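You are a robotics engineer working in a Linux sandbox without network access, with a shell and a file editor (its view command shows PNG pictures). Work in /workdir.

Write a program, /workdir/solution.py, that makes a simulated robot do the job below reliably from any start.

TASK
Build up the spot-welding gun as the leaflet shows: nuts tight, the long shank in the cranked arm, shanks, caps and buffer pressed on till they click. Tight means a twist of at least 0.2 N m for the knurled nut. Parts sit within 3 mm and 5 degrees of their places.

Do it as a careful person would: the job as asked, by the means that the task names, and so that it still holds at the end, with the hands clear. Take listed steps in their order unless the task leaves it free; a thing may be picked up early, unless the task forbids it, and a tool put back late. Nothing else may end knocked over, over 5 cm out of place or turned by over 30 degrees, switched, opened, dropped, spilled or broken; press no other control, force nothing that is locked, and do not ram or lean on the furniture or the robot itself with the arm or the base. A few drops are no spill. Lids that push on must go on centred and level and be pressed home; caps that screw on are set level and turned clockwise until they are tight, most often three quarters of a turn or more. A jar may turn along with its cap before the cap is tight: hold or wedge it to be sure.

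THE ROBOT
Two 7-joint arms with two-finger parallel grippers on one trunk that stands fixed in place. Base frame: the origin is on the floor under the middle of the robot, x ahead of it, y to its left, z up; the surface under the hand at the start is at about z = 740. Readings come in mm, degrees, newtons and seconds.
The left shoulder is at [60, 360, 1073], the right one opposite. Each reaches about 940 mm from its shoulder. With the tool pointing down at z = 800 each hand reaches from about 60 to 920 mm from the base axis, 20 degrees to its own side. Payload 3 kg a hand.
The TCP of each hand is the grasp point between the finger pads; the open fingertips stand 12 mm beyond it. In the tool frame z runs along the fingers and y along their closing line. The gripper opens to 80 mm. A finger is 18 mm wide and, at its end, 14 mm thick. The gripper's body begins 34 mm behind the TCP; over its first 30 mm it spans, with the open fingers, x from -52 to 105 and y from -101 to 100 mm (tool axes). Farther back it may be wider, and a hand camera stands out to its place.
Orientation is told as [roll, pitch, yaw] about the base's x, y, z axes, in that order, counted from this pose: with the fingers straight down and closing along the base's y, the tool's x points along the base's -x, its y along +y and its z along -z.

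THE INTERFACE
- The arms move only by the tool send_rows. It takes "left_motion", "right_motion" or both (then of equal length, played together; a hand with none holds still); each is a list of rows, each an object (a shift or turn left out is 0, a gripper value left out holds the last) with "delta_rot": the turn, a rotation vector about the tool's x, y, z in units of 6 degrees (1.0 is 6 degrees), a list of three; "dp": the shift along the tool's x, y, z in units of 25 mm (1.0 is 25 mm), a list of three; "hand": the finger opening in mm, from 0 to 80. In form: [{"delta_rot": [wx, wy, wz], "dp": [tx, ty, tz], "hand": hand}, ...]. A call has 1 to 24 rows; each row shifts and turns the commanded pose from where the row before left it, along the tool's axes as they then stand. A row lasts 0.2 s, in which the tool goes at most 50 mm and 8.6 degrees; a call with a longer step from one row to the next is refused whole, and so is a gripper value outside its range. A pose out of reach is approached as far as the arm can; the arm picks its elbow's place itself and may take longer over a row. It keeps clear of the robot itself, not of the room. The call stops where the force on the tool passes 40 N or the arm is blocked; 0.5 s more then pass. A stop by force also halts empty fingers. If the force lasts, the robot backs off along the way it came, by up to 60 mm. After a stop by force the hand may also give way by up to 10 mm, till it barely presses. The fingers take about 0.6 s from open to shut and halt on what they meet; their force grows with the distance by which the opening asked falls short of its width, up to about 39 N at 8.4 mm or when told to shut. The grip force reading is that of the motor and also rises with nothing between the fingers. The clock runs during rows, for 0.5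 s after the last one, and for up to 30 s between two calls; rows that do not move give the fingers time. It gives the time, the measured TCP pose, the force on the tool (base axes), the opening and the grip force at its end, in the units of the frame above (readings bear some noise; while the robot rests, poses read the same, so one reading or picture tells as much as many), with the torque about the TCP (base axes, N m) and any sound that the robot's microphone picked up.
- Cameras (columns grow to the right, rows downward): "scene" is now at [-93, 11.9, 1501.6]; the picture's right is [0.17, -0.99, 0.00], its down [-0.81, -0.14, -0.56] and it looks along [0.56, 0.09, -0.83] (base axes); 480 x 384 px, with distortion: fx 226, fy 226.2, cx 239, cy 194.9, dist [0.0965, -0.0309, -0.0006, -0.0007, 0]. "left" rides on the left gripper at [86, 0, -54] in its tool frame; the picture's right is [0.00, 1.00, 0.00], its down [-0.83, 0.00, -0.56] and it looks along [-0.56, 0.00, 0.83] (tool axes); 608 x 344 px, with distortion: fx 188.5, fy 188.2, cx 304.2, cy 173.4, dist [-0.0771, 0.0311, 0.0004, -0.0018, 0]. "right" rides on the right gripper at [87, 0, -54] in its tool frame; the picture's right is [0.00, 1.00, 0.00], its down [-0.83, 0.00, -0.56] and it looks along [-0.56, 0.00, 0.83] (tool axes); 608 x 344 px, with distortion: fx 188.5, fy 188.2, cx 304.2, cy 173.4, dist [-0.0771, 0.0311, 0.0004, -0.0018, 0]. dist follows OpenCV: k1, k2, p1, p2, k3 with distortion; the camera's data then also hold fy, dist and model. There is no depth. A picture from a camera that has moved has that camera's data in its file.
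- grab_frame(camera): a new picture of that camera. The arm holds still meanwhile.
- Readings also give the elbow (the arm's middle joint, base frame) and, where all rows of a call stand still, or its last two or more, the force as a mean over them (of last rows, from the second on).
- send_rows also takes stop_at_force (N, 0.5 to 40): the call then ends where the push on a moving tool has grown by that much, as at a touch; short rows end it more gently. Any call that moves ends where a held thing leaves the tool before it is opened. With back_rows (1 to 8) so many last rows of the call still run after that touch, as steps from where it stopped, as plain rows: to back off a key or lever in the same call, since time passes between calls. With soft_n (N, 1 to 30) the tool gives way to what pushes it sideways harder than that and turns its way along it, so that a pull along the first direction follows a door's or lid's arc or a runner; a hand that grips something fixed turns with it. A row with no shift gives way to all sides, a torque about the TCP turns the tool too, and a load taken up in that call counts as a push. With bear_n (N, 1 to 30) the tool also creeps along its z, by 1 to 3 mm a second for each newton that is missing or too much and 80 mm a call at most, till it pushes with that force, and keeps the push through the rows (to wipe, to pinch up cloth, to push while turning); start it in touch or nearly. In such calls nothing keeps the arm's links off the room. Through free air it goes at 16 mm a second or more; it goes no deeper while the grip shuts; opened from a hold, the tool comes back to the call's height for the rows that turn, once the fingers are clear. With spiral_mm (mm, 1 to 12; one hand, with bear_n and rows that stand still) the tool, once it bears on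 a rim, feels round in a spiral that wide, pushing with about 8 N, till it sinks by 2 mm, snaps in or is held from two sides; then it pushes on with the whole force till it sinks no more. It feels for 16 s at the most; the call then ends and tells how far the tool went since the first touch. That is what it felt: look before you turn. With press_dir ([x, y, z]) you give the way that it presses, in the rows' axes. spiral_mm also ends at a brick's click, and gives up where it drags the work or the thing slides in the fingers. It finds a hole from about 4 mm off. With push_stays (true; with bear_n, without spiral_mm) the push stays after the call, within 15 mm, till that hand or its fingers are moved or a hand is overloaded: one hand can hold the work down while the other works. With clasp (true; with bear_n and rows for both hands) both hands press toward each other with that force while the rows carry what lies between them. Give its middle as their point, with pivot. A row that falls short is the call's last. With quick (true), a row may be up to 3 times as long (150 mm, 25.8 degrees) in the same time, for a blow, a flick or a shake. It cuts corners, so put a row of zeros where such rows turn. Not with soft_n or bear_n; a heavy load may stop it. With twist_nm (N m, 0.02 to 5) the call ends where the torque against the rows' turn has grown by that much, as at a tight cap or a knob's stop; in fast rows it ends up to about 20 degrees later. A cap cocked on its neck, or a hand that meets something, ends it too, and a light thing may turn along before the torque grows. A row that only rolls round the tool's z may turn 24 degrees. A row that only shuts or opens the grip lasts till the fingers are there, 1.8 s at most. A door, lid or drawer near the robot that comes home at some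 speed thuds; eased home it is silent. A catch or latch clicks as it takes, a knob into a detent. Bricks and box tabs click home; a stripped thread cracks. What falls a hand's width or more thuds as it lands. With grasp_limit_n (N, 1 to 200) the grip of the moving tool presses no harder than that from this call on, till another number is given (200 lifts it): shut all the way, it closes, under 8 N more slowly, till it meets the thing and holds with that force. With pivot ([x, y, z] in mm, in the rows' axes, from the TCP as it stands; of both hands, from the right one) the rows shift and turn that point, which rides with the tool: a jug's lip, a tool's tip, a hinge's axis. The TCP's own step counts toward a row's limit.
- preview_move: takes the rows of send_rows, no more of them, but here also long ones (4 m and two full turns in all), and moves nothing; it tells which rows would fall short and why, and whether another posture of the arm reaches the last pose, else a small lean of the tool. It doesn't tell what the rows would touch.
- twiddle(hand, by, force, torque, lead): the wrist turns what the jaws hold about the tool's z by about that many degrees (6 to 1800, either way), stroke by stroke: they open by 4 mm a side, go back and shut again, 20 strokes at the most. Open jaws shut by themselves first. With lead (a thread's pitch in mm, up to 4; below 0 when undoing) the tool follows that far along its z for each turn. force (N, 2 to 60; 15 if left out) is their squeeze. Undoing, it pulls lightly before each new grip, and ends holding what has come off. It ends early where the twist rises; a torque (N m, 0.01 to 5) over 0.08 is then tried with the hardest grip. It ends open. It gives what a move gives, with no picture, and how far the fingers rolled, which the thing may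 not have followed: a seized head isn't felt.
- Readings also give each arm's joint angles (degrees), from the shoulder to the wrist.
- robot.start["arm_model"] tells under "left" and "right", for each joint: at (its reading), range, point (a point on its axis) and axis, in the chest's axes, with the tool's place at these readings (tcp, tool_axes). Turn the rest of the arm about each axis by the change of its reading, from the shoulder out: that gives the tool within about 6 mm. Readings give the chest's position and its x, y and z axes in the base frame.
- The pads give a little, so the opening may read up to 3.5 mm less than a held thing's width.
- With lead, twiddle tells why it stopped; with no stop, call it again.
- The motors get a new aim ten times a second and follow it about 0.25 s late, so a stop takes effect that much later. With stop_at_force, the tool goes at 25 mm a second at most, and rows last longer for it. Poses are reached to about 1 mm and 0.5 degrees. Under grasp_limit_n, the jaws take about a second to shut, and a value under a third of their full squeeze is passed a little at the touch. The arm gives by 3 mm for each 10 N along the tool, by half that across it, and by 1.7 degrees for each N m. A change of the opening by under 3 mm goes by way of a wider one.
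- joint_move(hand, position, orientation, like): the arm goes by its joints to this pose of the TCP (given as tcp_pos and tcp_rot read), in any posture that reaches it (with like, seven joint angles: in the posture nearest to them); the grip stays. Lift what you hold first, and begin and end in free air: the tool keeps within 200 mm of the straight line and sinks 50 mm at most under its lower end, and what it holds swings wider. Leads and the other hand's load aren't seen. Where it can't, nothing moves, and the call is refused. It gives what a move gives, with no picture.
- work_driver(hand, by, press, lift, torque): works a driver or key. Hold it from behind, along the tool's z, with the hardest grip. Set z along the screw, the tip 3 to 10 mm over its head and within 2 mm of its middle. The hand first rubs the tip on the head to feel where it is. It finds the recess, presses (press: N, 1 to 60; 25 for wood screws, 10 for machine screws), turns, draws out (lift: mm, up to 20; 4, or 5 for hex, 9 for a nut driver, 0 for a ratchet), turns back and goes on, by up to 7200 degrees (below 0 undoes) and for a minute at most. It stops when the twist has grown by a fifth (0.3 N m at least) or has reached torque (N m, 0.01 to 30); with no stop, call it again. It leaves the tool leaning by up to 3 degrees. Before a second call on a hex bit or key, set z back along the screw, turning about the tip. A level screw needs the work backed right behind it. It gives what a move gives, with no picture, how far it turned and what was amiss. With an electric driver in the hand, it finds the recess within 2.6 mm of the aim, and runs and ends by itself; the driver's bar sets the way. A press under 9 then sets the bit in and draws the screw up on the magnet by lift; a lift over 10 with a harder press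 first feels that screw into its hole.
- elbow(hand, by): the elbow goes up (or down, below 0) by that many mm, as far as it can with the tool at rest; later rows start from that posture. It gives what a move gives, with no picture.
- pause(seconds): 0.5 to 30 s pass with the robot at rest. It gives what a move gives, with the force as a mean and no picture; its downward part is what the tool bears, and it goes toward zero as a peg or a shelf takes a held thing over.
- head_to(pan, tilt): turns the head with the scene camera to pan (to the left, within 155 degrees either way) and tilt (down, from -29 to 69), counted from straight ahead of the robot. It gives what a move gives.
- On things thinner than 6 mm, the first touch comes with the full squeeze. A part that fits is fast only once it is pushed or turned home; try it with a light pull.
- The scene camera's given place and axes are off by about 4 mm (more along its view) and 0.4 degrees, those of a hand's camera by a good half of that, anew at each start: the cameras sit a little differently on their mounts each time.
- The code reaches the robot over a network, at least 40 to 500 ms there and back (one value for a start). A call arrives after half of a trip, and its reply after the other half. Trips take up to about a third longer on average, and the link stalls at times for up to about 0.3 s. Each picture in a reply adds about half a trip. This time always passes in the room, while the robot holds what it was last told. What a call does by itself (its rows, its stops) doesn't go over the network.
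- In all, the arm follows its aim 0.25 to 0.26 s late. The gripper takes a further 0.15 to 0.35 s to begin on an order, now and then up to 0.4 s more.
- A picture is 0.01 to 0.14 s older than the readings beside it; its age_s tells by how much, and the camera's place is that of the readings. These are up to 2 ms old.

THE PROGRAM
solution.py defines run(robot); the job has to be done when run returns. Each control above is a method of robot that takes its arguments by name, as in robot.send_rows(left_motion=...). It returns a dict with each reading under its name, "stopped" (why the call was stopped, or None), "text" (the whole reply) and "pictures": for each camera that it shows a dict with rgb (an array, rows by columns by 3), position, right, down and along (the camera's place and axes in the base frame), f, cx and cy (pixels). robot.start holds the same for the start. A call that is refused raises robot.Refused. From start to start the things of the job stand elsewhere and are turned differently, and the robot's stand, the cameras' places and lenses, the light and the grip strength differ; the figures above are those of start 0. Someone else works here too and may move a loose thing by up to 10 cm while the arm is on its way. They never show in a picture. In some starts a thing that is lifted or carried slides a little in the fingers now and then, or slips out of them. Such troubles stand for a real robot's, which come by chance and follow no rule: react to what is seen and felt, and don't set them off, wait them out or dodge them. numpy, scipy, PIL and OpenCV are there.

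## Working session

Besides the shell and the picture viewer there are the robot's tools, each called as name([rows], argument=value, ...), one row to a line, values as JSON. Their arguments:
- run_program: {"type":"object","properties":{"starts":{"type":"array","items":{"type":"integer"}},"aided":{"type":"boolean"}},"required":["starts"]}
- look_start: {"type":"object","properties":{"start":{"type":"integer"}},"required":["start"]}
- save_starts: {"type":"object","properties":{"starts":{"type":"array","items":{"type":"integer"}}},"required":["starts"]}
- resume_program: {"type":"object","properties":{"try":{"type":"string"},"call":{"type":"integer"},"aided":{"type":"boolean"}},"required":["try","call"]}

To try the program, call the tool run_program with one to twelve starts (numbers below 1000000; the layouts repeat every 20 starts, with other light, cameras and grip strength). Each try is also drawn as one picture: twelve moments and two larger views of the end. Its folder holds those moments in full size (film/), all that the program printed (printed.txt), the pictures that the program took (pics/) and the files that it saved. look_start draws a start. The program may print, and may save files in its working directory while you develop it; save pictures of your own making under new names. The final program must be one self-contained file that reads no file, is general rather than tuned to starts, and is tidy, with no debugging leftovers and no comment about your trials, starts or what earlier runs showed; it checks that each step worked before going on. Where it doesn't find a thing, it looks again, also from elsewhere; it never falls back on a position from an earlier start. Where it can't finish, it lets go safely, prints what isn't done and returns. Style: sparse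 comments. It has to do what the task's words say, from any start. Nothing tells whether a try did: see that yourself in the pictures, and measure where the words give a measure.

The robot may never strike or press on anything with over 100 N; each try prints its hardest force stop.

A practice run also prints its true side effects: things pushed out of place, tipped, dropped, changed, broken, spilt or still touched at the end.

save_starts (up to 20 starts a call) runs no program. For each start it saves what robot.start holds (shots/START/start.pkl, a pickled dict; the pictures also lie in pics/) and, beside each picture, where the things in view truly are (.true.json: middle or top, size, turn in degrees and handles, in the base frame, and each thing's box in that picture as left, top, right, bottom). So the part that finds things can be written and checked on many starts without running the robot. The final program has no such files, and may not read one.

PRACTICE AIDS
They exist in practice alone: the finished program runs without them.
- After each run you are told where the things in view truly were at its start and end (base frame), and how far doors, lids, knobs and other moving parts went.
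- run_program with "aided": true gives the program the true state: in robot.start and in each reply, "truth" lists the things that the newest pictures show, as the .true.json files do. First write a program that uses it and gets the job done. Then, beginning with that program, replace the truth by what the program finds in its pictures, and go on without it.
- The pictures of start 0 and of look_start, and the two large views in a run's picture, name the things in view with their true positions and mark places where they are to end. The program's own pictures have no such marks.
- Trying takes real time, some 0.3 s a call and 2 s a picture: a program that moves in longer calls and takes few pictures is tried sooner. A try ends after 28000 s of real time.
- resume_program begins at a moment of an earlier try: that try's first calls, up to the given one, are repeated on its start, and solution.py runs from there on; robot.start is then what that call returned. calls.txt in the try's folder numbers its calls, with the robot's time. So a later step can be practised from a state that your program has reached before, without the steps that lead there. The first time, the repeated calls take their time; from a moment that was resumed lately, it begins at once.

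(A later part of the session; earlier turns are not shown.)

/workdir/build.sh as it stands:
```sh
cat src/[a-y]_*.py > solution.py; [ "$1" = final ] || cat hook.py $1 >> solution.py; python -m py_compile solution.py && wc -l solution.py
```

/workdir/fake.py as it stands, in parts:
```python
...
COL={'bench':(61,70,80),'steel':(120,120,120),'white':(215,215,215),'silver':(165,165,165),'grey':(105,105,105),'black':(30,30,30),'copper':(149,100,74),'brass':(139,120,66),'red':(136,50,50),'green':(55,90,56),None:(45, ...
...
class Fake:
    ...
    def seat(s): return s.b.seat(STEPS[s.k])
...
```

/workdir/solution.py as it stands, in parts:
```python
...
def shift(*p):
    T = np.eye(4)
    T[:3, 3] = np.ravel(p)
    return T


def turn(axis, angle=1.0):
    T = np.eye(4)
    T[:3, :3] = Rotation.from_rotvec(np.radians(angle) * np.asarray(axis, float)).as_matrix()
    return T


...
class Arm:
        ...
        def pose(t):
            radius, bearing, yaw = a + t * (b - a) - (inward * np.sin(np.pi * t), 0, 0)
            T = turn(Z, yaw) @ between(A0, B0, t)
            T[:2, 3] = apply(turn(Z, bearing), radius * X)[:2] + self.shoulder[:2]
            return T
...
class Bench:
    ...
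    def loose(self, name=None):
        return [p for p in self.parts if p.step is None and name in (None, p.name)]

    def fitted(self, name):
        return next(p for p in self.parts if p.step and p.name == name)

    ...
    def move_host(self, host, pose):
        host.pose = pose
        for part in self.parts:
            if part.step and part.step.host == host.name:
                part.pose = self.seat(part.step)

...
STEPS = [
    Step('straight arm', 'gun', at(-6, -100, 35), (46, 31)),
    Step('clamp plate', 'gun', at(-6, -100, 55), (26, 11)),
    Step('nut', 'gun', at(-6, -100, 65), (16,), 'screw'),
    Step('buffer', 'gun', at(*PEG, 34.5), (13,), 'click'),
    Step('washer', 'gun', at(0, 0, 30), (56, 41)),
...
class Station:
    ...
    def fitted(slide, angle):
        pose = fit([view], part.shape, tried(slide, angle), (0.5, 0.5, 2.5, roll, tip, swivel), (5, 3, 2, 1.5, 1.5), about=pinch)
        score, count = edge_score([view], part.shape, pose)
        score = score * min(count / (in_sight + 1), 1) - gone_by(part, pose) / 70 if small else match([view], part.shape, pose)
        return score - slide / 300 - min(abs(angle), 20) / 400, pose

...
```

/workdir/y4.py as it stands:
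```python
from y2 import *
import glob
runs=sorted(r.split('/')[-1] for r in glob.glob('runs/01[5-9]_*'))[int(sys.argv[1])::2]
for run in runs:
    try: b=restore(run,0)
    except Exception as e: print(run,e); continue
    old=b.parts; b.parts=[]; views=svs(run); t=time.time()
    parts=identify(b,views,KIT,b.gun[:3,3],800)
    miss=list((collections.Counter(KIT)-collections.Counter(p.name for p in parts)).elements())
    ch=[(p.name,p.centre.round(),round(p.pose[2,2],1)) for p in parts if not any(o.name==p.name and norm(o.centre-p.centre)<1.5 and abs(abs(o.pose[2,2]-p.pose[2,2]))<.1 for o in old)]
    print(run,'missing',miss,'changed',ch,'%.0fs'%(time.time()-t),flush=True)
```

```bash
cd /workdir && export OMP_NUM_THREADS=1 PYTHONPATH=.:$PYTHONPATH && cat > smoke.py <<'EOF'
from fake import *
k=0; r=Fake(k,{}); d='runs/fs'; os.system(f'rm -rf {d}'); os.makedirs(d); os.chdir(d)
ns={}; exec(compile(''.join(open(f).read() for f in sorted(glob.glob('/workdir/src/[a-y]_*.py'))+['/workdir/hook.py']),'/workdir/solution.py','exec'),ns)
spy=ns['Spy'](r); st=ns['Station'](spy); ns['ST'][0]=st
b=ns['Bench'](r.b.gun,r.b.tray,r.b.leaflet); b.outline=r.b.outline; b.parts=[ns['Part'](p.name,p.pose) for p in r.b.parts]; st.bench=b
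for a in st.arms: a.balance=np.array(COL['bench'],float)
def upto(n):
    for bb,S in ((r.b,STEPS),(b,ns['STEPS'])):
        for s in S[r.k:n]:
            p=bb.loose(s.name)[0]; p.pose=bb.seat(s); p.step=s; p.loosely=False
    r.k=n
upto(7)
S=ns['STEPS']; b.step=S[7]
for bb,SS in ((r.b,STEPS),(b,S)):
    p=bb.loose('large bush')[0]; p.pose=bb.seat(SS[7])@shift(0,0,20)
print('on_seat',ns['on_seat'](p,S[7],b.seat(S[7])))
try: print(ns['make_fast'](st,None,p,S[7]), (p.pose-b.seat(S[7]))[:3,3])
except Exception: import traceback; traceback.print_exc()
upto(20)
sh=b.fitted('long shank')
try: ns['reseat'](st,sh); ns['rock'](st.arms[0],b.seat(S[17]))
except Exception: import traceback; traceback.print_exc()
try: ns['true_up'](st)
except Exception: import traceback; traceback.print_exc()
c=r.b.fitted('cranked arm'); r.b.move_host(c,c.pose@turn(Z,-1.2)); 
try: ns['true_up'](st)
except Exception: import traceback; traceback.print_exc()
EOF
timeout 500 python smoke.py; grep -v '^    ' runs/fs/log.txt
```

```text
on_seat True
False [ 0.   0.  19.8]
 !shake
  hub p1 [-0.2 0.0] 0.1
  seen [2] h19.6 q0.92 
  hub p2 [-0.3 0.0] -0.0
  seen [3] h19.6 q0.91 
  hub p3 [-0.3 0.0] -0.0
  seen [4] h19.6 q0.92 
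  hub p4 [-0.3 0.0] 0.0
 !seen [] h0.0 q0.05 
 !seen [5, 6] h19.8 q0.86 
 !not fast []
 !reseat long shank 4:0.0 15:0.0 rock9 []
STEP 20 check
  register p7 host [0.0 -0.0 35.0] -0.0 
  swing calls 2
 !seen [8, 9] h-0.2 q0.96 
  pin [0.0 0.1 -0.3] 
STEP 20 check
  register p10 host [0.0 -0.0 35.0] -1.2 
  register p11 host [0.0 0.0 35.0] -1.2 
  register p12 host [0.0 0.0 35.0] -1.2 
  register p13 host [0.0 0.1 35.0] -1.1 
  swing calls 40
 !seen [14, 15] h-0.7 q0.83 
  pin [1.3 -0.1 -0.4] 
```

```bash
cd /workdir && tail -n 4 /tmp/y4_0.txt; tail -n 4 /tmp/y4_1.txt; pkill -f y4.py; mkdir -p bak/src020 && cp src/* bak/src020/ && sh build.sh
```

```text
019_start69 missing [] changed [] 41s
019_start71 missing [] changed [('clamp plate', array([311., 253., 745.]), np.float64(1.0))] 43s
019_start73 missing [] changed [] 47s
019_start75 missing [] changed [] 40s
019_start68 missing [] changed [('buffer', array([826., -58., 750.]), np.float64(1.0))] 47s
019_start70 missing [] changed [] 47s
019_start72 missing [] changed [] 44s
019_start74 missing [] changed [] 45s
2758 solution.py
```

run_program(starts=[76,77,78,79,80,81,82,83,84,85,86,87], aided=true)

```text
start 76: the program ran to its end; ended at 2138 s after 1376 calls; force stops 0; side effects: none; picture: runs/020_start76/film.png
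truly, at the start (base frame, mm): straight copper arm middle [353.0, 210.0, 750.0], turned -93.0 degrees; black clamp plate middle [704.0, 446.0, 745.0], turned 61.0 degrees; thrust washer middle [636.0, -163.0, 757.0], turned -91.0 degrees; cranked moving arm middle [420.0, 429.0, 760.0], turned 24.0 degrees; large pivot bush middle [343.0, -109.0, 752.0], turned -164.0 degrees; spacer sleeve middle [703.0, -96.0, 755.0], turned 136.0 degrees; green side plate middle [423.0, 149.0, 745.0], turned -104.0 degrees; small link bush middle [415.0, 55.0, 747.0], turned 17.0 degrees; link pin middle [407.0, 0.0, 759.0], turned -34.0 degrees; braided copper shunt middle [632.0, 300.0, 747.0], turned -150.0 degrees; knurled nut middle [557.0, -101.0, 747.0], turned 89.0 degrees; knurled nut middle [349.0, -22.0, 747.0], turned 133.0 degrees; knurled nut middle [418.0, -322.0, 747.0], turned -93.0 degrees; knurled nut middle [378.0, -238.0, 747.0], turned -107.0 degrees; knurled nut middle [736.0, -241.0, 747.0], turned 13.0 degrees; rubber buffer middle [721.0, -313.0, 749.0], turned -158.0 degrees
truly, at the end (base frame, mm): straight copper arm middle [495.0, 170.0, 785.0], turned -90.0 degrees; black clamp plate middle [496.0, 96.0, 800.0], turned -90.0 degrees; cranked moving arm middle [624.0, 173.0, 795.0], turned -90.0 degrees; spacer sleeve middle [596.0, 27.0, 785.0], turned -174.0 degrees; green side plate middle [596.0, 58.0, 805.0], turned -90.0 degrees; small link bush middle [658.0, 82.0, 793.0], turned -4.0 degrees; link pin middle [658.0, 83.0, 793.0], turned -11.0 degrees; braided copper shunt middle [585.0, 100.0, 802.0], turned -90.0 degrees; knurled nut middle [628.0, 150.0, 807.0], turned 163.0 degrees; knurled nut middle [496.0, 96.0, 812.0], turned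 133.0 degrees; knurled nut middle [542.0, 52.0, 807.0], turned -36.0 degrees; knurled nut middle [596.0, 26.0, 818.0], turned -71.0 degrees; knurled nut middle [596.0, 90.0, 818.0], turned 51.0 degrees; rubber buffer middle [663.0, 134.0, 784.0], turned -97.0 degrees; short electrode shank middle [511.0, 265.0, 785.0], turned 90.0 degrees; domed electrode cap middle [532.0, 266.0, 785.0], turned 90.0 degrees

start 77: the program ran to its end; ended at 2094 s after 1314 calls; force stops 0; side effects: none; picture: runs/020_start77/film.png
truly, at the start (base frame, mm): straight copper arm middle [317.0, 240.0, 750.0], turned -82.0 degrees; black clamp plate middle [626.0, 361.0, 745.0], turned -69.0 degrees; thrust washer middle [589.0, -112.0, 757.0], turned -89.0 degrees; cranked moving arm middle [339.0, 499.0, 760.0], turned -35.0 degrees; large pivot bush middle [381.0, -161.0, 752.0], turned 113.0 degrees; spacer sleeve middle [311.0, -168.0, 755.0], turned -21.0 degrees; green side plate middle [532.0, 365.0, 745.0], turned -118.0 degrees; small link bush middle [331.0, -4.0, 747.0], turned 28.0 degrees; link pin middle [617.0, -358.0, 759.0], turned -148.0 degrees; braided copper shunt middle [576.0, 511.0, 747.0], turned -140.0 degrees; knurled nut middle [357.0, -77.0, 747.0], turned 154.0 degrees; knurled nut middle [352.0, 40.0, 747.0], turned -95.0 degrees; knurled nut middle [519.0, -50.0, 747.0], turned 56.0 degrees; knurled nut middle [666.0, 62.0, 747.0], turned 5.0 degrees; knurled nut middle [406.0, -314.0, 747.0], turned -160.0 degrees; rubber buffer middle [542.0, -208.0, 757.0], turned -116.0 degrees
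truly, at the end (base frame, mm): straight copper arm middle [445.0, 220.0, 785.0], turned -90.0 degrees; black clamp plate middle [446.0, 146.0, 800.0], turned -90.0 degrees; cranked moving arm middle [574.0, 223.0, 795.0], turned -90.0 degrees; spacer sleeve middle [546.0, 76.0, 785.0], turned -17.0 degrees; green side plate middle [546.0, 108.0, 805.0], turned 90.0 degrees; small link bush middle [608.0, 132.0, 793.0], turned 30.0 degrees; link pin middle [608.0, 132.0, 793.0], turned -101.0 degrees; braided copper shunt middle [535.0, 151.0, 802.0], turned -90.0 degrees; knurled nut middle [546.0, 140.0, 818.0], turned 157.0 degrees; knurled nut middle [446.0, 146.0, 812.0], turned -80.0 degrees; knurled nut middle [578.0, 200.0, 807.0], turned 126.0 degrees; knurled nut middle [546.0, 76.0, 818.0], turned -21.0 degrees; knurled nut middle [492.0, 102.0, 807.0], turned -119.0 degrees; rubber buffer middle [613.0, 184.0, 784.0], turned -72.0 degrees; short electrode shank middle [461.0, 315.0, 785.0], turned 90.0 degrees; domed electrode cap middle [482.0, 315.0, 785.0], turned 90.0 degrees

start 78: the program ran to its end; ended at 2424 s after 1378 calls; force stops 0; side effects: none; picture: runs/020_start78/film.png
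truly, at the start (base frame, mm): straight copper arm middle [372.0, 230.0, 750.0], turned -90.0 degrees; black clamp plate middle [620.0, 397.0, 745.0], turned -63.0 degrees; thrust washer middle [627.0, -110.0, 757.0], turned -90.0 degrees; cranked moving arm middle [400.0, 498.0, 760.0], turned -101.0 degrees; large pivot bush middle [438.0, -258.0, 752.0], turned 106.0 degrees; spacer sleeve middle [377.0, 6.0, 755.0], turned 169.0 degrees; green side plate middle [421.0, 171.0, 745.0], turned -96.0 degrees; small link bush middle [679.0, -309.0, 747.0], turned 54.0 degrees; link pin middle [520.0, -303.0, 759.0], turned 9.0 degrees; braided copper shunt middle [644.0, 648.0, 747.0], turned 60.0 degrees; knurled nut middle [359.0, -75.0, 747.0], turned -160.0 degrees; knurled nut middle [726.0, -32.0, 747.0], turned 129.0 degrees; knurled nut middle [375.0, 70.0, 747.0], turned -38.0 degrees; knurled nut middle [464.0, 73.0, 748.0], turned 12.0 degrees; knurled nut middle [384.0, -273.0, 747.0], turned -91.0 degrees; rubber buffer middle [669.0, -201.0, 749.0], turned -92.0 degrees
truly, at the end (base frame, mm): straight copper arm middle [495.0, 220.0, 785.0], turned -90.0 degrees; black clamp plate middle [496.0, 146.0, 800.0], turned -90.0 degrees; cranked moving arm middle [623.0, 223.0, 795.0], turned -90.0 degrees; spacer sleeve middle [596.0, 76.0, 785.0], turned 171.0 degrees; green side plate middle [596.0, 108.0, 805.0], turned -90.0 degrees; small link bush middle [658.0, 133.0, 793.0], turned 100.0 degrees; link pin middle [658.0, 133.0, 793.0], turned 57.0 degrees; braided copper shunt middle [586.0, 150.0, 802.0], turned -90.0 degrees; knurled nut middle [596.0, 140.0, 818.0], turned -117.0 degrees; knurled nut middle [542.0, 102.0, 807.0], turned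 100.0 degrees; knurled nut middle [496.0, 146.0, 812.0], turned -38.0 degrees; knurled nut middle [627.0, 200.0, 807.0], turned 157.0 degrees; knurled nut middle [596.0, 76.0, 818.0], turned -58.0 degrees; rubber buffer middle [663.0, 184.0, 784.0], turned -93.0 degrees; short electrode shank middle [510.0, 315.0, 785.0], turned 90.0 degrees; domed electrode cap middle [532.0, 316.0, 785.0], turned 90.0 degrees

start 79: the program ran to its end; ended at 2567 s after 1567 calls; force stops 0; side effects: none; picture: runs/020_start79/film.png
truly, at the start (base frame, mm): straight copper arm middle [410.0, 194.0, 750.0], turned -88.0 degrees; black clamp plate middle [529.0, 284.0, 745.0], turned -2.0 degrees; thrust washer middle [678.0, -154.0, 757.0], turned -98.0 degrees; cranked moving arm middle [451.0, 466.0, 760.0], turned -109.0 degrees; large pivot bush middle [420.0, -341.0, 752.0], turned -176.0 degrees; spacer sleeve middle [746.0, -113.0, 755.0], turned -157.0 degrees; green side plate middle [474.0, 102.0, 745.0], turned -97.0 degrees; small link bush middle [617.0, -291.0, 755.0], turned 59.0 degrees; link pin middle [543.0, -375.0, 759.0], turned -30.0 degrees; braided copper shunt middle [676.0, 398.0, 747.0], turned 78.0 degrees; knurled nut middle [462.0, 213.0, 747.0], turned -32.0 degrees; knurled nut middle [465.0, -98.0, 747.0], turned 40.0 degrees; knurled nut middle [470.0, -48.0, 747.0], turned 101.0 degrees; knurled nut middle [595.0, -399.0, 747.0], turned -89.0 degrees; knurled nut middle [464.0, -252.0, 747.0], turned -132.0 degrees; rubber buffer middle [707.0, -349.0, 749.0], turned -178.0 degrees
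truly, at the end (base frame, mm): straight copper arm middle [545.0, 170.0, 785.0], turned -89.0 degrees; black clamp plate middle [546.0, 96.0, 800.0], turned -90.0 degrees; cranked moving arm middle [674.0, 174.0, 795.0], turned -90.0 degrees; spacer sleeve middle [646.0, 26.0, 785.0], turned -112.0 degrees; green side plate middle [646.0, 58.0, 805.0], turned -90.0 degrees; small link bush middle [708.0, 83.0, 793.0], turned 103.0 degrees; link pin middle [708.0, 83.0, 793.0], turned 35.0 degrees; braided copper shunt middle [635.0, 101.0, 802.0], turned -90.0 degrees; knurled nut middle [546.0, 96.0, 812.0], turned -91.0 degrees; knurled nut middle [646.0, 26.0, 818.0], turned 45.0 degrees; knurled nut middle [646.0, 90.0, 818.0], turned 108.0 degrees; knurled nut middle [678.0, 151.0, 807.0], turned -176.0 degrees; knurled nut middle [592.0, 52.0, 807.0], turned -89.0 degrees; rubber buffer middle [713.0, 134.0, 784.0], turned -162.0 degrees; short electrode shank middle [560.0, 265.0, 785.0], turned 91.0 degrees; domed electrode cap middle [582.0, 265.0, 785.0], turned 91.0 degrees

start 80: the program ran to its end; ended at 2373 s after 1463 calls; force stops 0; side effects: none; picture: runs/020_start80/film.png
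truly, at the start (base frame, mm): straight copper arm middle [257.0, 215.0, 750.0], turned -83.0 degrees; black clamp plate middle [352.0, 302.0, 745.0], turned -92.0 degrees; thrust washer middle [599.0, -163.0, 757.0], turned -87.0 degrees; cranked moving arm middle [482.0, 562.0, 760.0], turned -139.0 degrees; large pivot bush middle [502.0, -93.0, 752.0], turned -97.0 degrees; spacer sleeve middle [337.0, -248.0, 755.0], turned -38.0 degrees; green side plate middle [331.0, 111.0, 745.0], turned -83.0 degrees; small link bush middle [601.0, -211.0, 755.0], turned 175.0 degrees; link pin middle [274.0, -68.0, 759.0], turned 153.0 degrees; braided copper shunt middle [485.0, 353.0, 747.0], turned 166.0 degrees; knurled nut middle [248.0, 62.0, 747.0], turned 168.0 degrees; knurled nut middle [275.0, -273.0, 747.0], turned 76.0 degrees; knurled nut middle [268.0, -182.0, 747.0], turned 166.0 degrees; knurled nut middle [373.0, -184.0, 747.0], turned 78.0 degrees; knurled nut middle [331.0, 12.0, 747.0], turned 138.0 degrees; rubber buffer middle [395.0, -393.0, 749.0], turned 71.0 degrees
truly, at the end (base frame, mm): straight copper arm middle [396.0, 170.0, 785.0], turned -90.0 degrees; black clamp plate middle [396.0, 96.0, 800.0], turned -90.0 degrees; cranked moving arm middle [523.0, 173.0, 795.0], turned -90.0 degrees; spacer sleeve middle [496.0, 26.0, 785.0], turned -38.0 degrees; green side plate middle [496.0, 58.0, 805.0], turned -90.0 degrees; small link bush middle [558.0, 82.0, 793.0], turned 145.0 degrees; link pin middle [558.0, 82.0, 793.0], turned -155.0 degrees; braided copper shunt middle [484.0, 101.0, 802.0], turned -90.0 degrees; knurled nut middle [396.0, 96.0, 812.0], turned 154.0 degrees; knurled nut middle [442.0, 52.0, 807.0], turned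 71.0 degrees; knurled nut middle [496.0, 26.0, 818.0], turned -142.0 degrees; knurled nut middle [496.0, 90.0, 818.0], turned 118.0 degrees; knurled nut middle [527.0, 150.0, 807.0], turned -75.0 degrees; rubber buffer middle [563.0, 134.0, 784.0], turned 55.0 degrees; domed electrode cap middle [433.0, 266.0, 785.0], turned 90.0 degrees; long electrode shank middle [508.0, 265.0, 785.0], turned 90.0 degrees

start 81: the program ran to its end; ended at 2379 s after 1377 calls; force stops 0; side effects: none; picture: runs/020_start81/film.png
truly, at the start (base frame, mm): straight copper arm middle [437.0, 269.0, 750.0], turned 106.0 degrees; black clamp plate middle [456.0, 476.0, 745.0], turned 37.0 degrees; thrust washer middle [677.0, -60.0, 757.0], turned -90.0 degrees; cranked moving arm middle [493.0, 580.0, 760.0], turned 0.0 degrees; large pivot bush middle [759.0, 15.0, 752.0], turned 17.0 degrees; spacer sleeve middle [456.0, -290.0, 755.0], turned 46.0 degrees; green side plate middle [472.0, 34.0, 745.0], turned 11.0 degrees; small link bush middle [391.0, 21.0, 747.0], turned 131.0 degrees; link pin middle [435.0, 86.0, 759.0], turned -134.0 degrees; braided copper shunt middle [751.0, 554.0, 747.0], turned -119.0 degrees; knurled nut middle [384.0, 106.0, 747.0], turned -116.0 degrees; knurled nut middle [667.0, -277.0, 747.0], turned 83.0 degrees; knurled nut middle [445.0, -79.0, 747.0], turned -11.0 degrees; knurled nut middle [433.0, -189.0, 747.0], turned 17.0 degrees; knurled nut middle [461.0, 130.0, 747.0], turned -95.0 degrees; rubber buffer middle [397.0, -118.0, 749.0], turned -55.0 degrees
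truly, at the end (base frame, mm): straight copper arm middle [546.0, 270.0, 785.0], turned -90.0 degrees; black clamp plate middle [546.0, 196.0, 800.0], turned -90.0 degrees; cranked moving arm middle [674.0, 273.0, 795.0], turned -90.0 degrees; spacer sleeve middle [646.0, 127.0, 785.0], turned 113.0 degrees; green side plate middle [646.0, 159.0, 805.0], turned -90.0 degrees; small link bush middle [708.0, 182.0, 793.0], turned 140.0 degrees; link pin middle [708.0, 182.0, 793.0], turned -123.0 degrees; braided copper shunt middle [635.0, 200.0, 802.0], turned -90.0 degrees; knurled nut middle [646.0, 190.0, 818.0], turned -81.0 degrees; knurled nut middle [678.0, 250.0, 807.0], turned 14.0 degrees; knurled nut middle [646.0, 126.0, 818.0], turned 27.0 degrees; knurled nut middle [592.0, 152.0, 807.0], turned -18.0 degrees; knurled nut middle [546.0, 196.0, 812.0], turned 177.0 degrees; rubber buffer middle [713.0, 234.0, 784.0], turned -40.0 degrees; short electrode shank middle [561.0, 365.0, 785.0], turned 90.0 degrees; domed electrode cap middle [583.0, 365.0, 785.0], turned 90.0 degrees

start 82: the program ran to its end; ended at 2187 s after 1306 calls; force stops 0; side effects: none; picture: runs/020_start82/film.png
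truly, at the start (base frame, mm): straight copper arm middle [321.0, 68.0, 750.0], turned -87.0 degrees; black clamp plate middle [582.0, 233.0, 745.0], turned -15.0 degrees; thrust washer middle [577.0, -210.0, 757.0], turned -90.0 degrees; cranked moving arm middle [368.0, 361.0, 760.0], turned 85.0 degrees; large pivot bush middle [685.0, 145.0, 752.0], turned -149.0 degrees; spacer sleeve middle [356.0, -400.0, 755.0], turned -60.0 degrees; green side plate middle [376.0, 70.0, 745.0], turned -94.0 degrees; small link bush middle [647.0, -293.0, 747.0], turned 70.0 degrees; link pin middle [660.0, -77.0, 759.0], turned -95.0 degrees; braided copper shunt middle [599.0, 349.0, 747.0], turned 33.0 degrees; knurled nut middle [305.0, -84.0, 747.0], turned -106.0 degrees; knurled nut middle [306.0, -355.0, 747.0], turned -144.0 degrees; knurled nut middle [331.0, -292.0, 747.0], turned 178.0 degrees; knurled nut middle [309.0, -234.0, 747.0], turned 156.0 degrees; knurled nut middle [381.0, -17.0, 747.0], turned -179.0 degrees; rubber buffer middle [650.0, -197.0, 749.0], turned 18.0 degrees
truly, at the end (base frame, mm): straight copper arm middle [446.0, 120.0, 785.0], turned -90.0 degrees; black clamp plate middle [446.0, 46.0, 800.0], turned -90.0 degrees; cranked moving arm middle [574.0, 124.0, 795.0], turned -90.0 degrees; spacer sleeve middle [546.0, -24.0, 785.0], turned -45.0 degrees; green side plate middle [546.0, 8.0, 805.0], turned -89.0 degrees; small link bush middle [608.0, 33.0, 793.0], turned 101.0 degrees; link pin middle [608.0, 33.0, 793.0], turned -78.0 degrees; braided copper shunt middle [535.0, 51.0, 802.0], turned -90.0 degrees; knurled nut middle [446.0, 46.0, 812.0], turned -125.0 degrees; knurled nut middle [578.0, 101.0, 807.0], turned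 -107.0 degrees; knurled nut middle [492.0, 2.0, 807.0], turned 145.0 degrees; knurled nut middle [546.0, -24.0, 818.0], turned 171.0 degrees; knurled nut middle [546.0, 40.0, 818.0], turned -135.0 degrees; rubber buffer middle [613.0, 84.0, 784.0], turned 78.0 degrees; short electrode shank middle [461.0, 215.0, 785.0], turned -90.0 degrees; domed electrode cap middle [483.0, 215.0, 785.0], turned 90.0 degrees

start 83: the program ran to its end; ended at 2391 s after 1229 calls; force stops 5, the hardest at 51 N; side effects: none; picture: runs/020_start83/film.png
truly, at the start (base frame, mm): straight copper arm middle [293.0, 279.0, 750.0], turned -89.0 degrees; black clamp plate middle [383.0, 362.0, 745.0], turned -99.0 degrees; thrust washer middle [577.0, -110.0, 757.0], turned -90.0 degrees; cranked moving arm middle [352.0, 530.0, 760.0], turned -119.0 degrees; large pivot bush middle [646.0, -196.0, 752.0], turned -144.0 degrees; spacer sleeve middle [495.0, -62.0, 755.0], turned -81.0 degrees; green side plate middle [529.0, 373.0, 745.0], turned -63.0 degrees; link pin middle [495.0, -268.0, 767.0], turned -175.0 degrees; braided copper shunt middle [619.0, 523.0, 747.0], turned -124.0 degrees; knurled nut middle [349.0, -140.0, 747.0], turned -13.0 degrees; knurled nut middle [315.0, 78.0, 747.0], turned 55.0 degrees; knurled nut middle [344.0, -6.0, 747.0], turned 167.0 degrees; knurled nut middle [328.0, -237.0, 747.0], turned 45.0 degrees; knurled nut middle [665.0, -255.0, 747.0], turned -162.0 degrees; rubber buffer middle [681.0, -172.0, 749.0], turned -99.0 degrees; short electrode shank middle [447.0, -104.0, 756.0], turned 90.0 degrees
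truly, at the end (base frame, mm): straight copper arm middle [446.0, 220.0, 785.0], turned -90.0 degrees; black clamp plate middle [446.0, 146.0, 800.0], turned 90.0 degrees; cranked moving arm middle [574.0, 224.0, 795.0], turned -89.0 degrees; large pivot bush middle [546.0, 140.0, 788.0], turned -134.0 degrees; spacer sleeve middle [546.0, 76.0, 785.0], turned -21.0 degrees; green side plate middle [546.0, 108.0, 805.0], turned 90.0 degrees; small link bush middle [609.0, 133.0, 793.0], turned -106.0 degrees; link pin middle [608.0, 132.0, 793.0], turned -146.0 degrees; braided copper shunt middle [536.0, 151.0, 802.0], turned -90.0 degrees; knurled nut middle [546.0, 76.0, 818.0], turned -2.0 degrees; knurled nut middle [446.0, 146.0, 812.0], turned 42.0 degrees; knurled nut middle [546.0, 140.0, 818.0], turned 174.0 degrees; knurled nut middle [493.0, 102.0, 848.0], turned -166.0 degrees; knurled nut middle [492.0, 102.0, 807.0], turned -85.0 degrees; rubber buffer middle [613.0, 184.0, 784.0], turned -99.0 degrees; short electrode shank middle [447.0, -104.0, 756.0], turned 90.0 degrees
Stopped: the nut is nowhere to be seen. Not fitted: nut, short shank, long shank, cap, cap.

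start 84: the program ran to its end; ended at 2181 s after 1192 calls; force stops 0; side effects: none; picture: runs/020_start84/film.png
truly, at the start (base frame, mm): straight copper arm middle [299.0, 212.0, 750.0], turned -92.0 degrees; black clamp plate middle [420.0, 267.0, 745.0], turned 142.0 degrees; thrust washer middle [491.0, -181.0, 757.0], turned -82.0 degrees; cranked moving arm middle [313.0, 497.0, 760.0], turned -96.0 degrees; large pivot bush middle [654.0, -156.0, 752.0], turned 127.0 degrees; spacer sleeve middle [676.0, -77.0, 755.0], turned 48.0 degrees; green side plate middle [298.0, 19.0, 745.0], turned 9.0 degrees; small link bush middle [299.0, -293.0, 747.0], turned -46.0 degrees; link pin middle [359.0, 101.0, 759.0], turned -176.0 degrees; braided copper shunt middle [472.0, 542.0, 747.0], turned 1.0 degrees; knurled nut middle [361.0, -118.0, 747.0], turned 87.0 degrees; knurled nut middle [286.0, -346.0, 747.0], turned 13.0 degrees; knurled nut middle [291.0, -199.0, 747.0], turned 124.0 degrees; knurled nut middle [311.0, -36.0, 747.0], turned 179.0 degrees; knurled nut middle [489.0, -118.0, 747.0], turned 12.0 degrees; rubber buffer middle [753.0, -166.0, 749.0], turned 8.0 degrees
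truly, at the end (base frame, mm): straight copper arm middle [396.0, 170.0, 785.0], turned -90.0 degrees; black clamp plate middle [396.0, 96.0, 800.0], turned -90.0 degrees; cranked moving arm middle [524.0, 173.0, 795.0], turned -90.0 degrees; spacer sleeve middle [496.0, 26.0, 785.0], turned -38.0 degrees; green side plate middle [496.0, 58.0, 805.0], turned 90.0 degrees; small link bush middle [558.0, 82.0, 793.0], turned -5.0 degrees; link pin middle [558.0, 83.0, 793.0], turned 57.0 degrees; braided copper shunt middle [485.0, 100.0, 802.0], turned -90.0 degrees; knurled nut middle [496.0, 26.0, 818.0], turned 117.0 degrees; knurled nut middle [528.0, 150.0, 807.0], turned 55.0 degrees; knurled nut middle [442.0, 52.0, 807.0], turned 60.0 degrees; knurled nut middle [396.0, 96.0, 812.0], turned 140.0 degrees; knurled nut middle [496.0, 90.0, 818.0], turned 79.0 degrees; rubber buffer middle [563.0, 134.0, 784.0], turned 35.0 degrees; domed electrode cap middle [434.0, 265.0, 785.0], turned 90.0 degrees; long electrode shank middle [511.0, 266.0, 785.0], turned 90.0 degrees

start 85: the program ran to its end; ended at 2675 s after 1392 calls; force stops 1, the hardest at 40 N; side effects: none; picture: runs/020_start85/film.png
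truly, at the start (base frame, mm): straight copper arm middle [312.0, 297.0, 750.0], turned -87.0 degrees; black clamp plate middle [566.0, 428.0, 745.0], turned -170.0 degrees; thrust washer middle [588.0, -87.0, 757.0], turned -90.0 degrees; cranked moving arm middle [334.0, 539.0, 760.0], turned -93.0 degrees; large pivot bush middle [526.0, 3.0, 751.0], turned -180.0 degrees; spacer sleeve middle [505.0, -85.0, 763.0], turned 13.0 degrees; green side plate middle [443.0, 403.0, 745.0], turned 83.0 degrees; link pin middle [303.0, -147.0, 759.0], turned 124.0 degrees; braided copper shunt middle [489.0, 579.0, 747.0], turned 30.0 degrees; knurled nut middle [391.0, 212.0, 747.0], turned 131.0 degrees; knurled nut middle [480.0, -293.0, 747.0], turned 108.0 degrees; knurled nut middle [313.0, -33.0, 747.0], turned 12.0 degrees; knurled nut middle [391.0, -30.0, 747.0], turned 65.0 degrees; knurled nut middle [384.0, -294.0, 747.0], turned -146.0 degrees; rubber buffer middle [659.0, -114.0, 749.0], turned 148.0 degrees; short electrode shank middle [459.0, -81.0, 756.0], turned 90.0 degrees
truly, at the end (base frame, mm): straight copper arm middle [446.0, 270.0, 785.0], turned -90.0 degrees; black clamp plate middle [446.0, 196.0, 800.0], turned 90.0 degrees; cranked moving arm middle [574.0, 274.0, 795.0], turned -90.0 degrees; spacer sleeve middle [546.0, 127.0, 785.0], turned 13.0 degrees; green side plate middle [546.0, 158.0, 805.0], turned -90.0 degrees; small link bush middle [608.0, 183.0, 793.0], turned -2.0 degrees; link pin middle [608.0, 183.0, 793.0], turned 170.0 degrees; braided copper shunt middle [535.0, 201.0, 802.0], turned -90.0 degrees; knurled nut middle [578.0, 251.0, 807.0], turned 125.0 degrees; knurled nut middle [546.0, 126.0, 818.0],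 turned 159.0 degrees; knurled nut middle [546.0, 190.0, 818.0], turned 62.0 degrees; knurled nut middle [446.0, 196.0, 812.0], turned 59.0 degrees; knurled nut middle [492.0, 152.0, 807.0], turned -174.0 degrees; rubber buffer middle [613.0, 234.0, 784.0], turned 177.0 degrees; short electrode shank middle [461.0, 365.0, 785.0], turned 90.0 degrees; domed electrode cap middle [483.0, 365.0, 785.0], turned 90.0 degrees

start 86: the program ran to its end; ended at 2345 s after 1176 calls; force stops 0; side effects: none; picture: runs/020_start86/film.png
truly, at the start (base frame, mm): straight copper arm middle [300.0, 227.0, 750.0], turned -96.0 degrees; black clamp plate middle [383.0, 280.0, 745.0], turned -63.0 degrees; thrust washer middle [585.0, -170.0, 757.0], turned -89.0 degrees; cranked moving arm middle [449.0, 595.0, 760.0], turned -48.0 degrees; large pivot bush middle [331.0, -271.0, 752.0], turned 169.0 degrees; spacer sleeve middle [352.0, -93.0, 755.0], turned 178.0 degrees; green side plate middle [374.0, 134.0, 745.0], turned -86.0 degrees; small link bush middle [666.0, -217.0, 747.0], turned 68.0 degrees; link pin middle [639.0, 50.0, 759.0], turned 82.0 degrees; braided copper shunt middle [438.0, 392.0, 747.0], turned 7.0 degrees; knurled nut middle [281.0, -40.0, 747.0], turned -98.0 degrees; knurled nut middle [719.0, -199.0, 747.0], turned 124.0 degrees; knurled nut middle [325.0, 52.0, 747.0], turned -29.0 degrees; knurled nut middle [347.0, -22.0, 747.0], turned -64.0 degrees; knurled nut middle [324.0, -171.0, 747.0], turned -152.0 degrees; rubber buffer middle [573.0, -110.0, 749.0], turned -127.0 degrees
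truly, at the end (base frame, mm): straight copper arm middle [446.0, 170.0, 785.0], turned -90.0 degrees; black clamp plate middle [446.0, 96.0, 800.0], turned -90.0 degrees; cranked moving arm middle [575.0, 173.0, 795.0], turned -91.0 degrees; spacer sleeve middle [546.0, 26.0, 785.0], turned 178.0 degrees; green side plate middle [546.0, 58.0, 805.0], turned -90.0 degrees; small link bush middle [608.0, 82.0, 793.0], turned 103.0 degrees; link pin middle [608.0, 82.0, 793.0], turned 57.0 degrees; braided copper shunt middle [535.0, 101.0, 802.0], turned -90.0 degrees; knurled nut middle [546.0, 26.0, 818.0], turned -60.0 degrees; knurled nut middle [578.0, 150.0, 807.0], turned 108.0 degrees; knurled nut middle [446.0, 96.0, 812.0], turned -51.0 degrees; knurled nut middle [546.0, 90.0, 818.0], turned -46.0 degrees; knurled nut middle [492.0, 52.0, 807.0], turned 176.0 degrees; rubber buffer middle [613.0, 134.0, 784.0], turned -51.0 degrees; short electrode shank middle [462.0, 265.0, 785.0], turned 90.0 degrees; domed electrode cap middle [484.0, 265.0, 785.0], turned 90.0 degrees

start 87: the program ran to its end; ended at 2607 s after 1734 calls; force stops 14, the hardest at 51 N; side effects: none; picture: runs/020_start87/film.png
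truly, at the start (base frame, mm): straight copper arm middle [560.0, 295.0, 750.0], turned -90.0 degrees; black clamp plate middle [571.0, 138.0, 745.0], turned 11.0 degrees; thrust washer middle [788.0, -34.0, 757.0], turned -91.0 degrees; cranked moving arm middle [569.0, 600.0, 760.0], turned -90.0 degrees; large pivot bush middle [515.0, -240.0, 752.0], turned -55.0 degrees; spacer sleeve middle [862.0, 146.0, 749.0], turned -82.0 degrees; green side plate middle [725.0, 468.0, 745.0], turned -62.0 degrees; small link bush middle [848.0, -8.0, 747.0], turned -132.0 degrees; link pin middle [835.0, 39.0, 759.0], turned 131.0 degrees; braided copper shunt middle [782.0, 697.0, 747.0], turned -154.0 degrees; knurled nut middle [589.0, 4.0, 747.0], turned -76.0 degrees; knurled nut middle [652.0, 34.0, 747.0], turned -75.0 degrees; knurled nut middle [580.0, -175.0, 747.0], turned 11.0 degrees; knurled nut middle [897.0, -89.0, 747.0], turned 107.0 degrees; knurled nut middle [593.0, -111.0, 747.0], turned -168.0 degrees; rubber buffer middle [559.0, -58.0, 749.0], turned -44.0 degrees
truly, at the end (base frame, mm): 
Stopped: the large bush would not go on. Not fitted: large bush, small bush, pin, side plate, nut, nut, shunt, nut, nut, short shank, long shank, cap, cap.
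```

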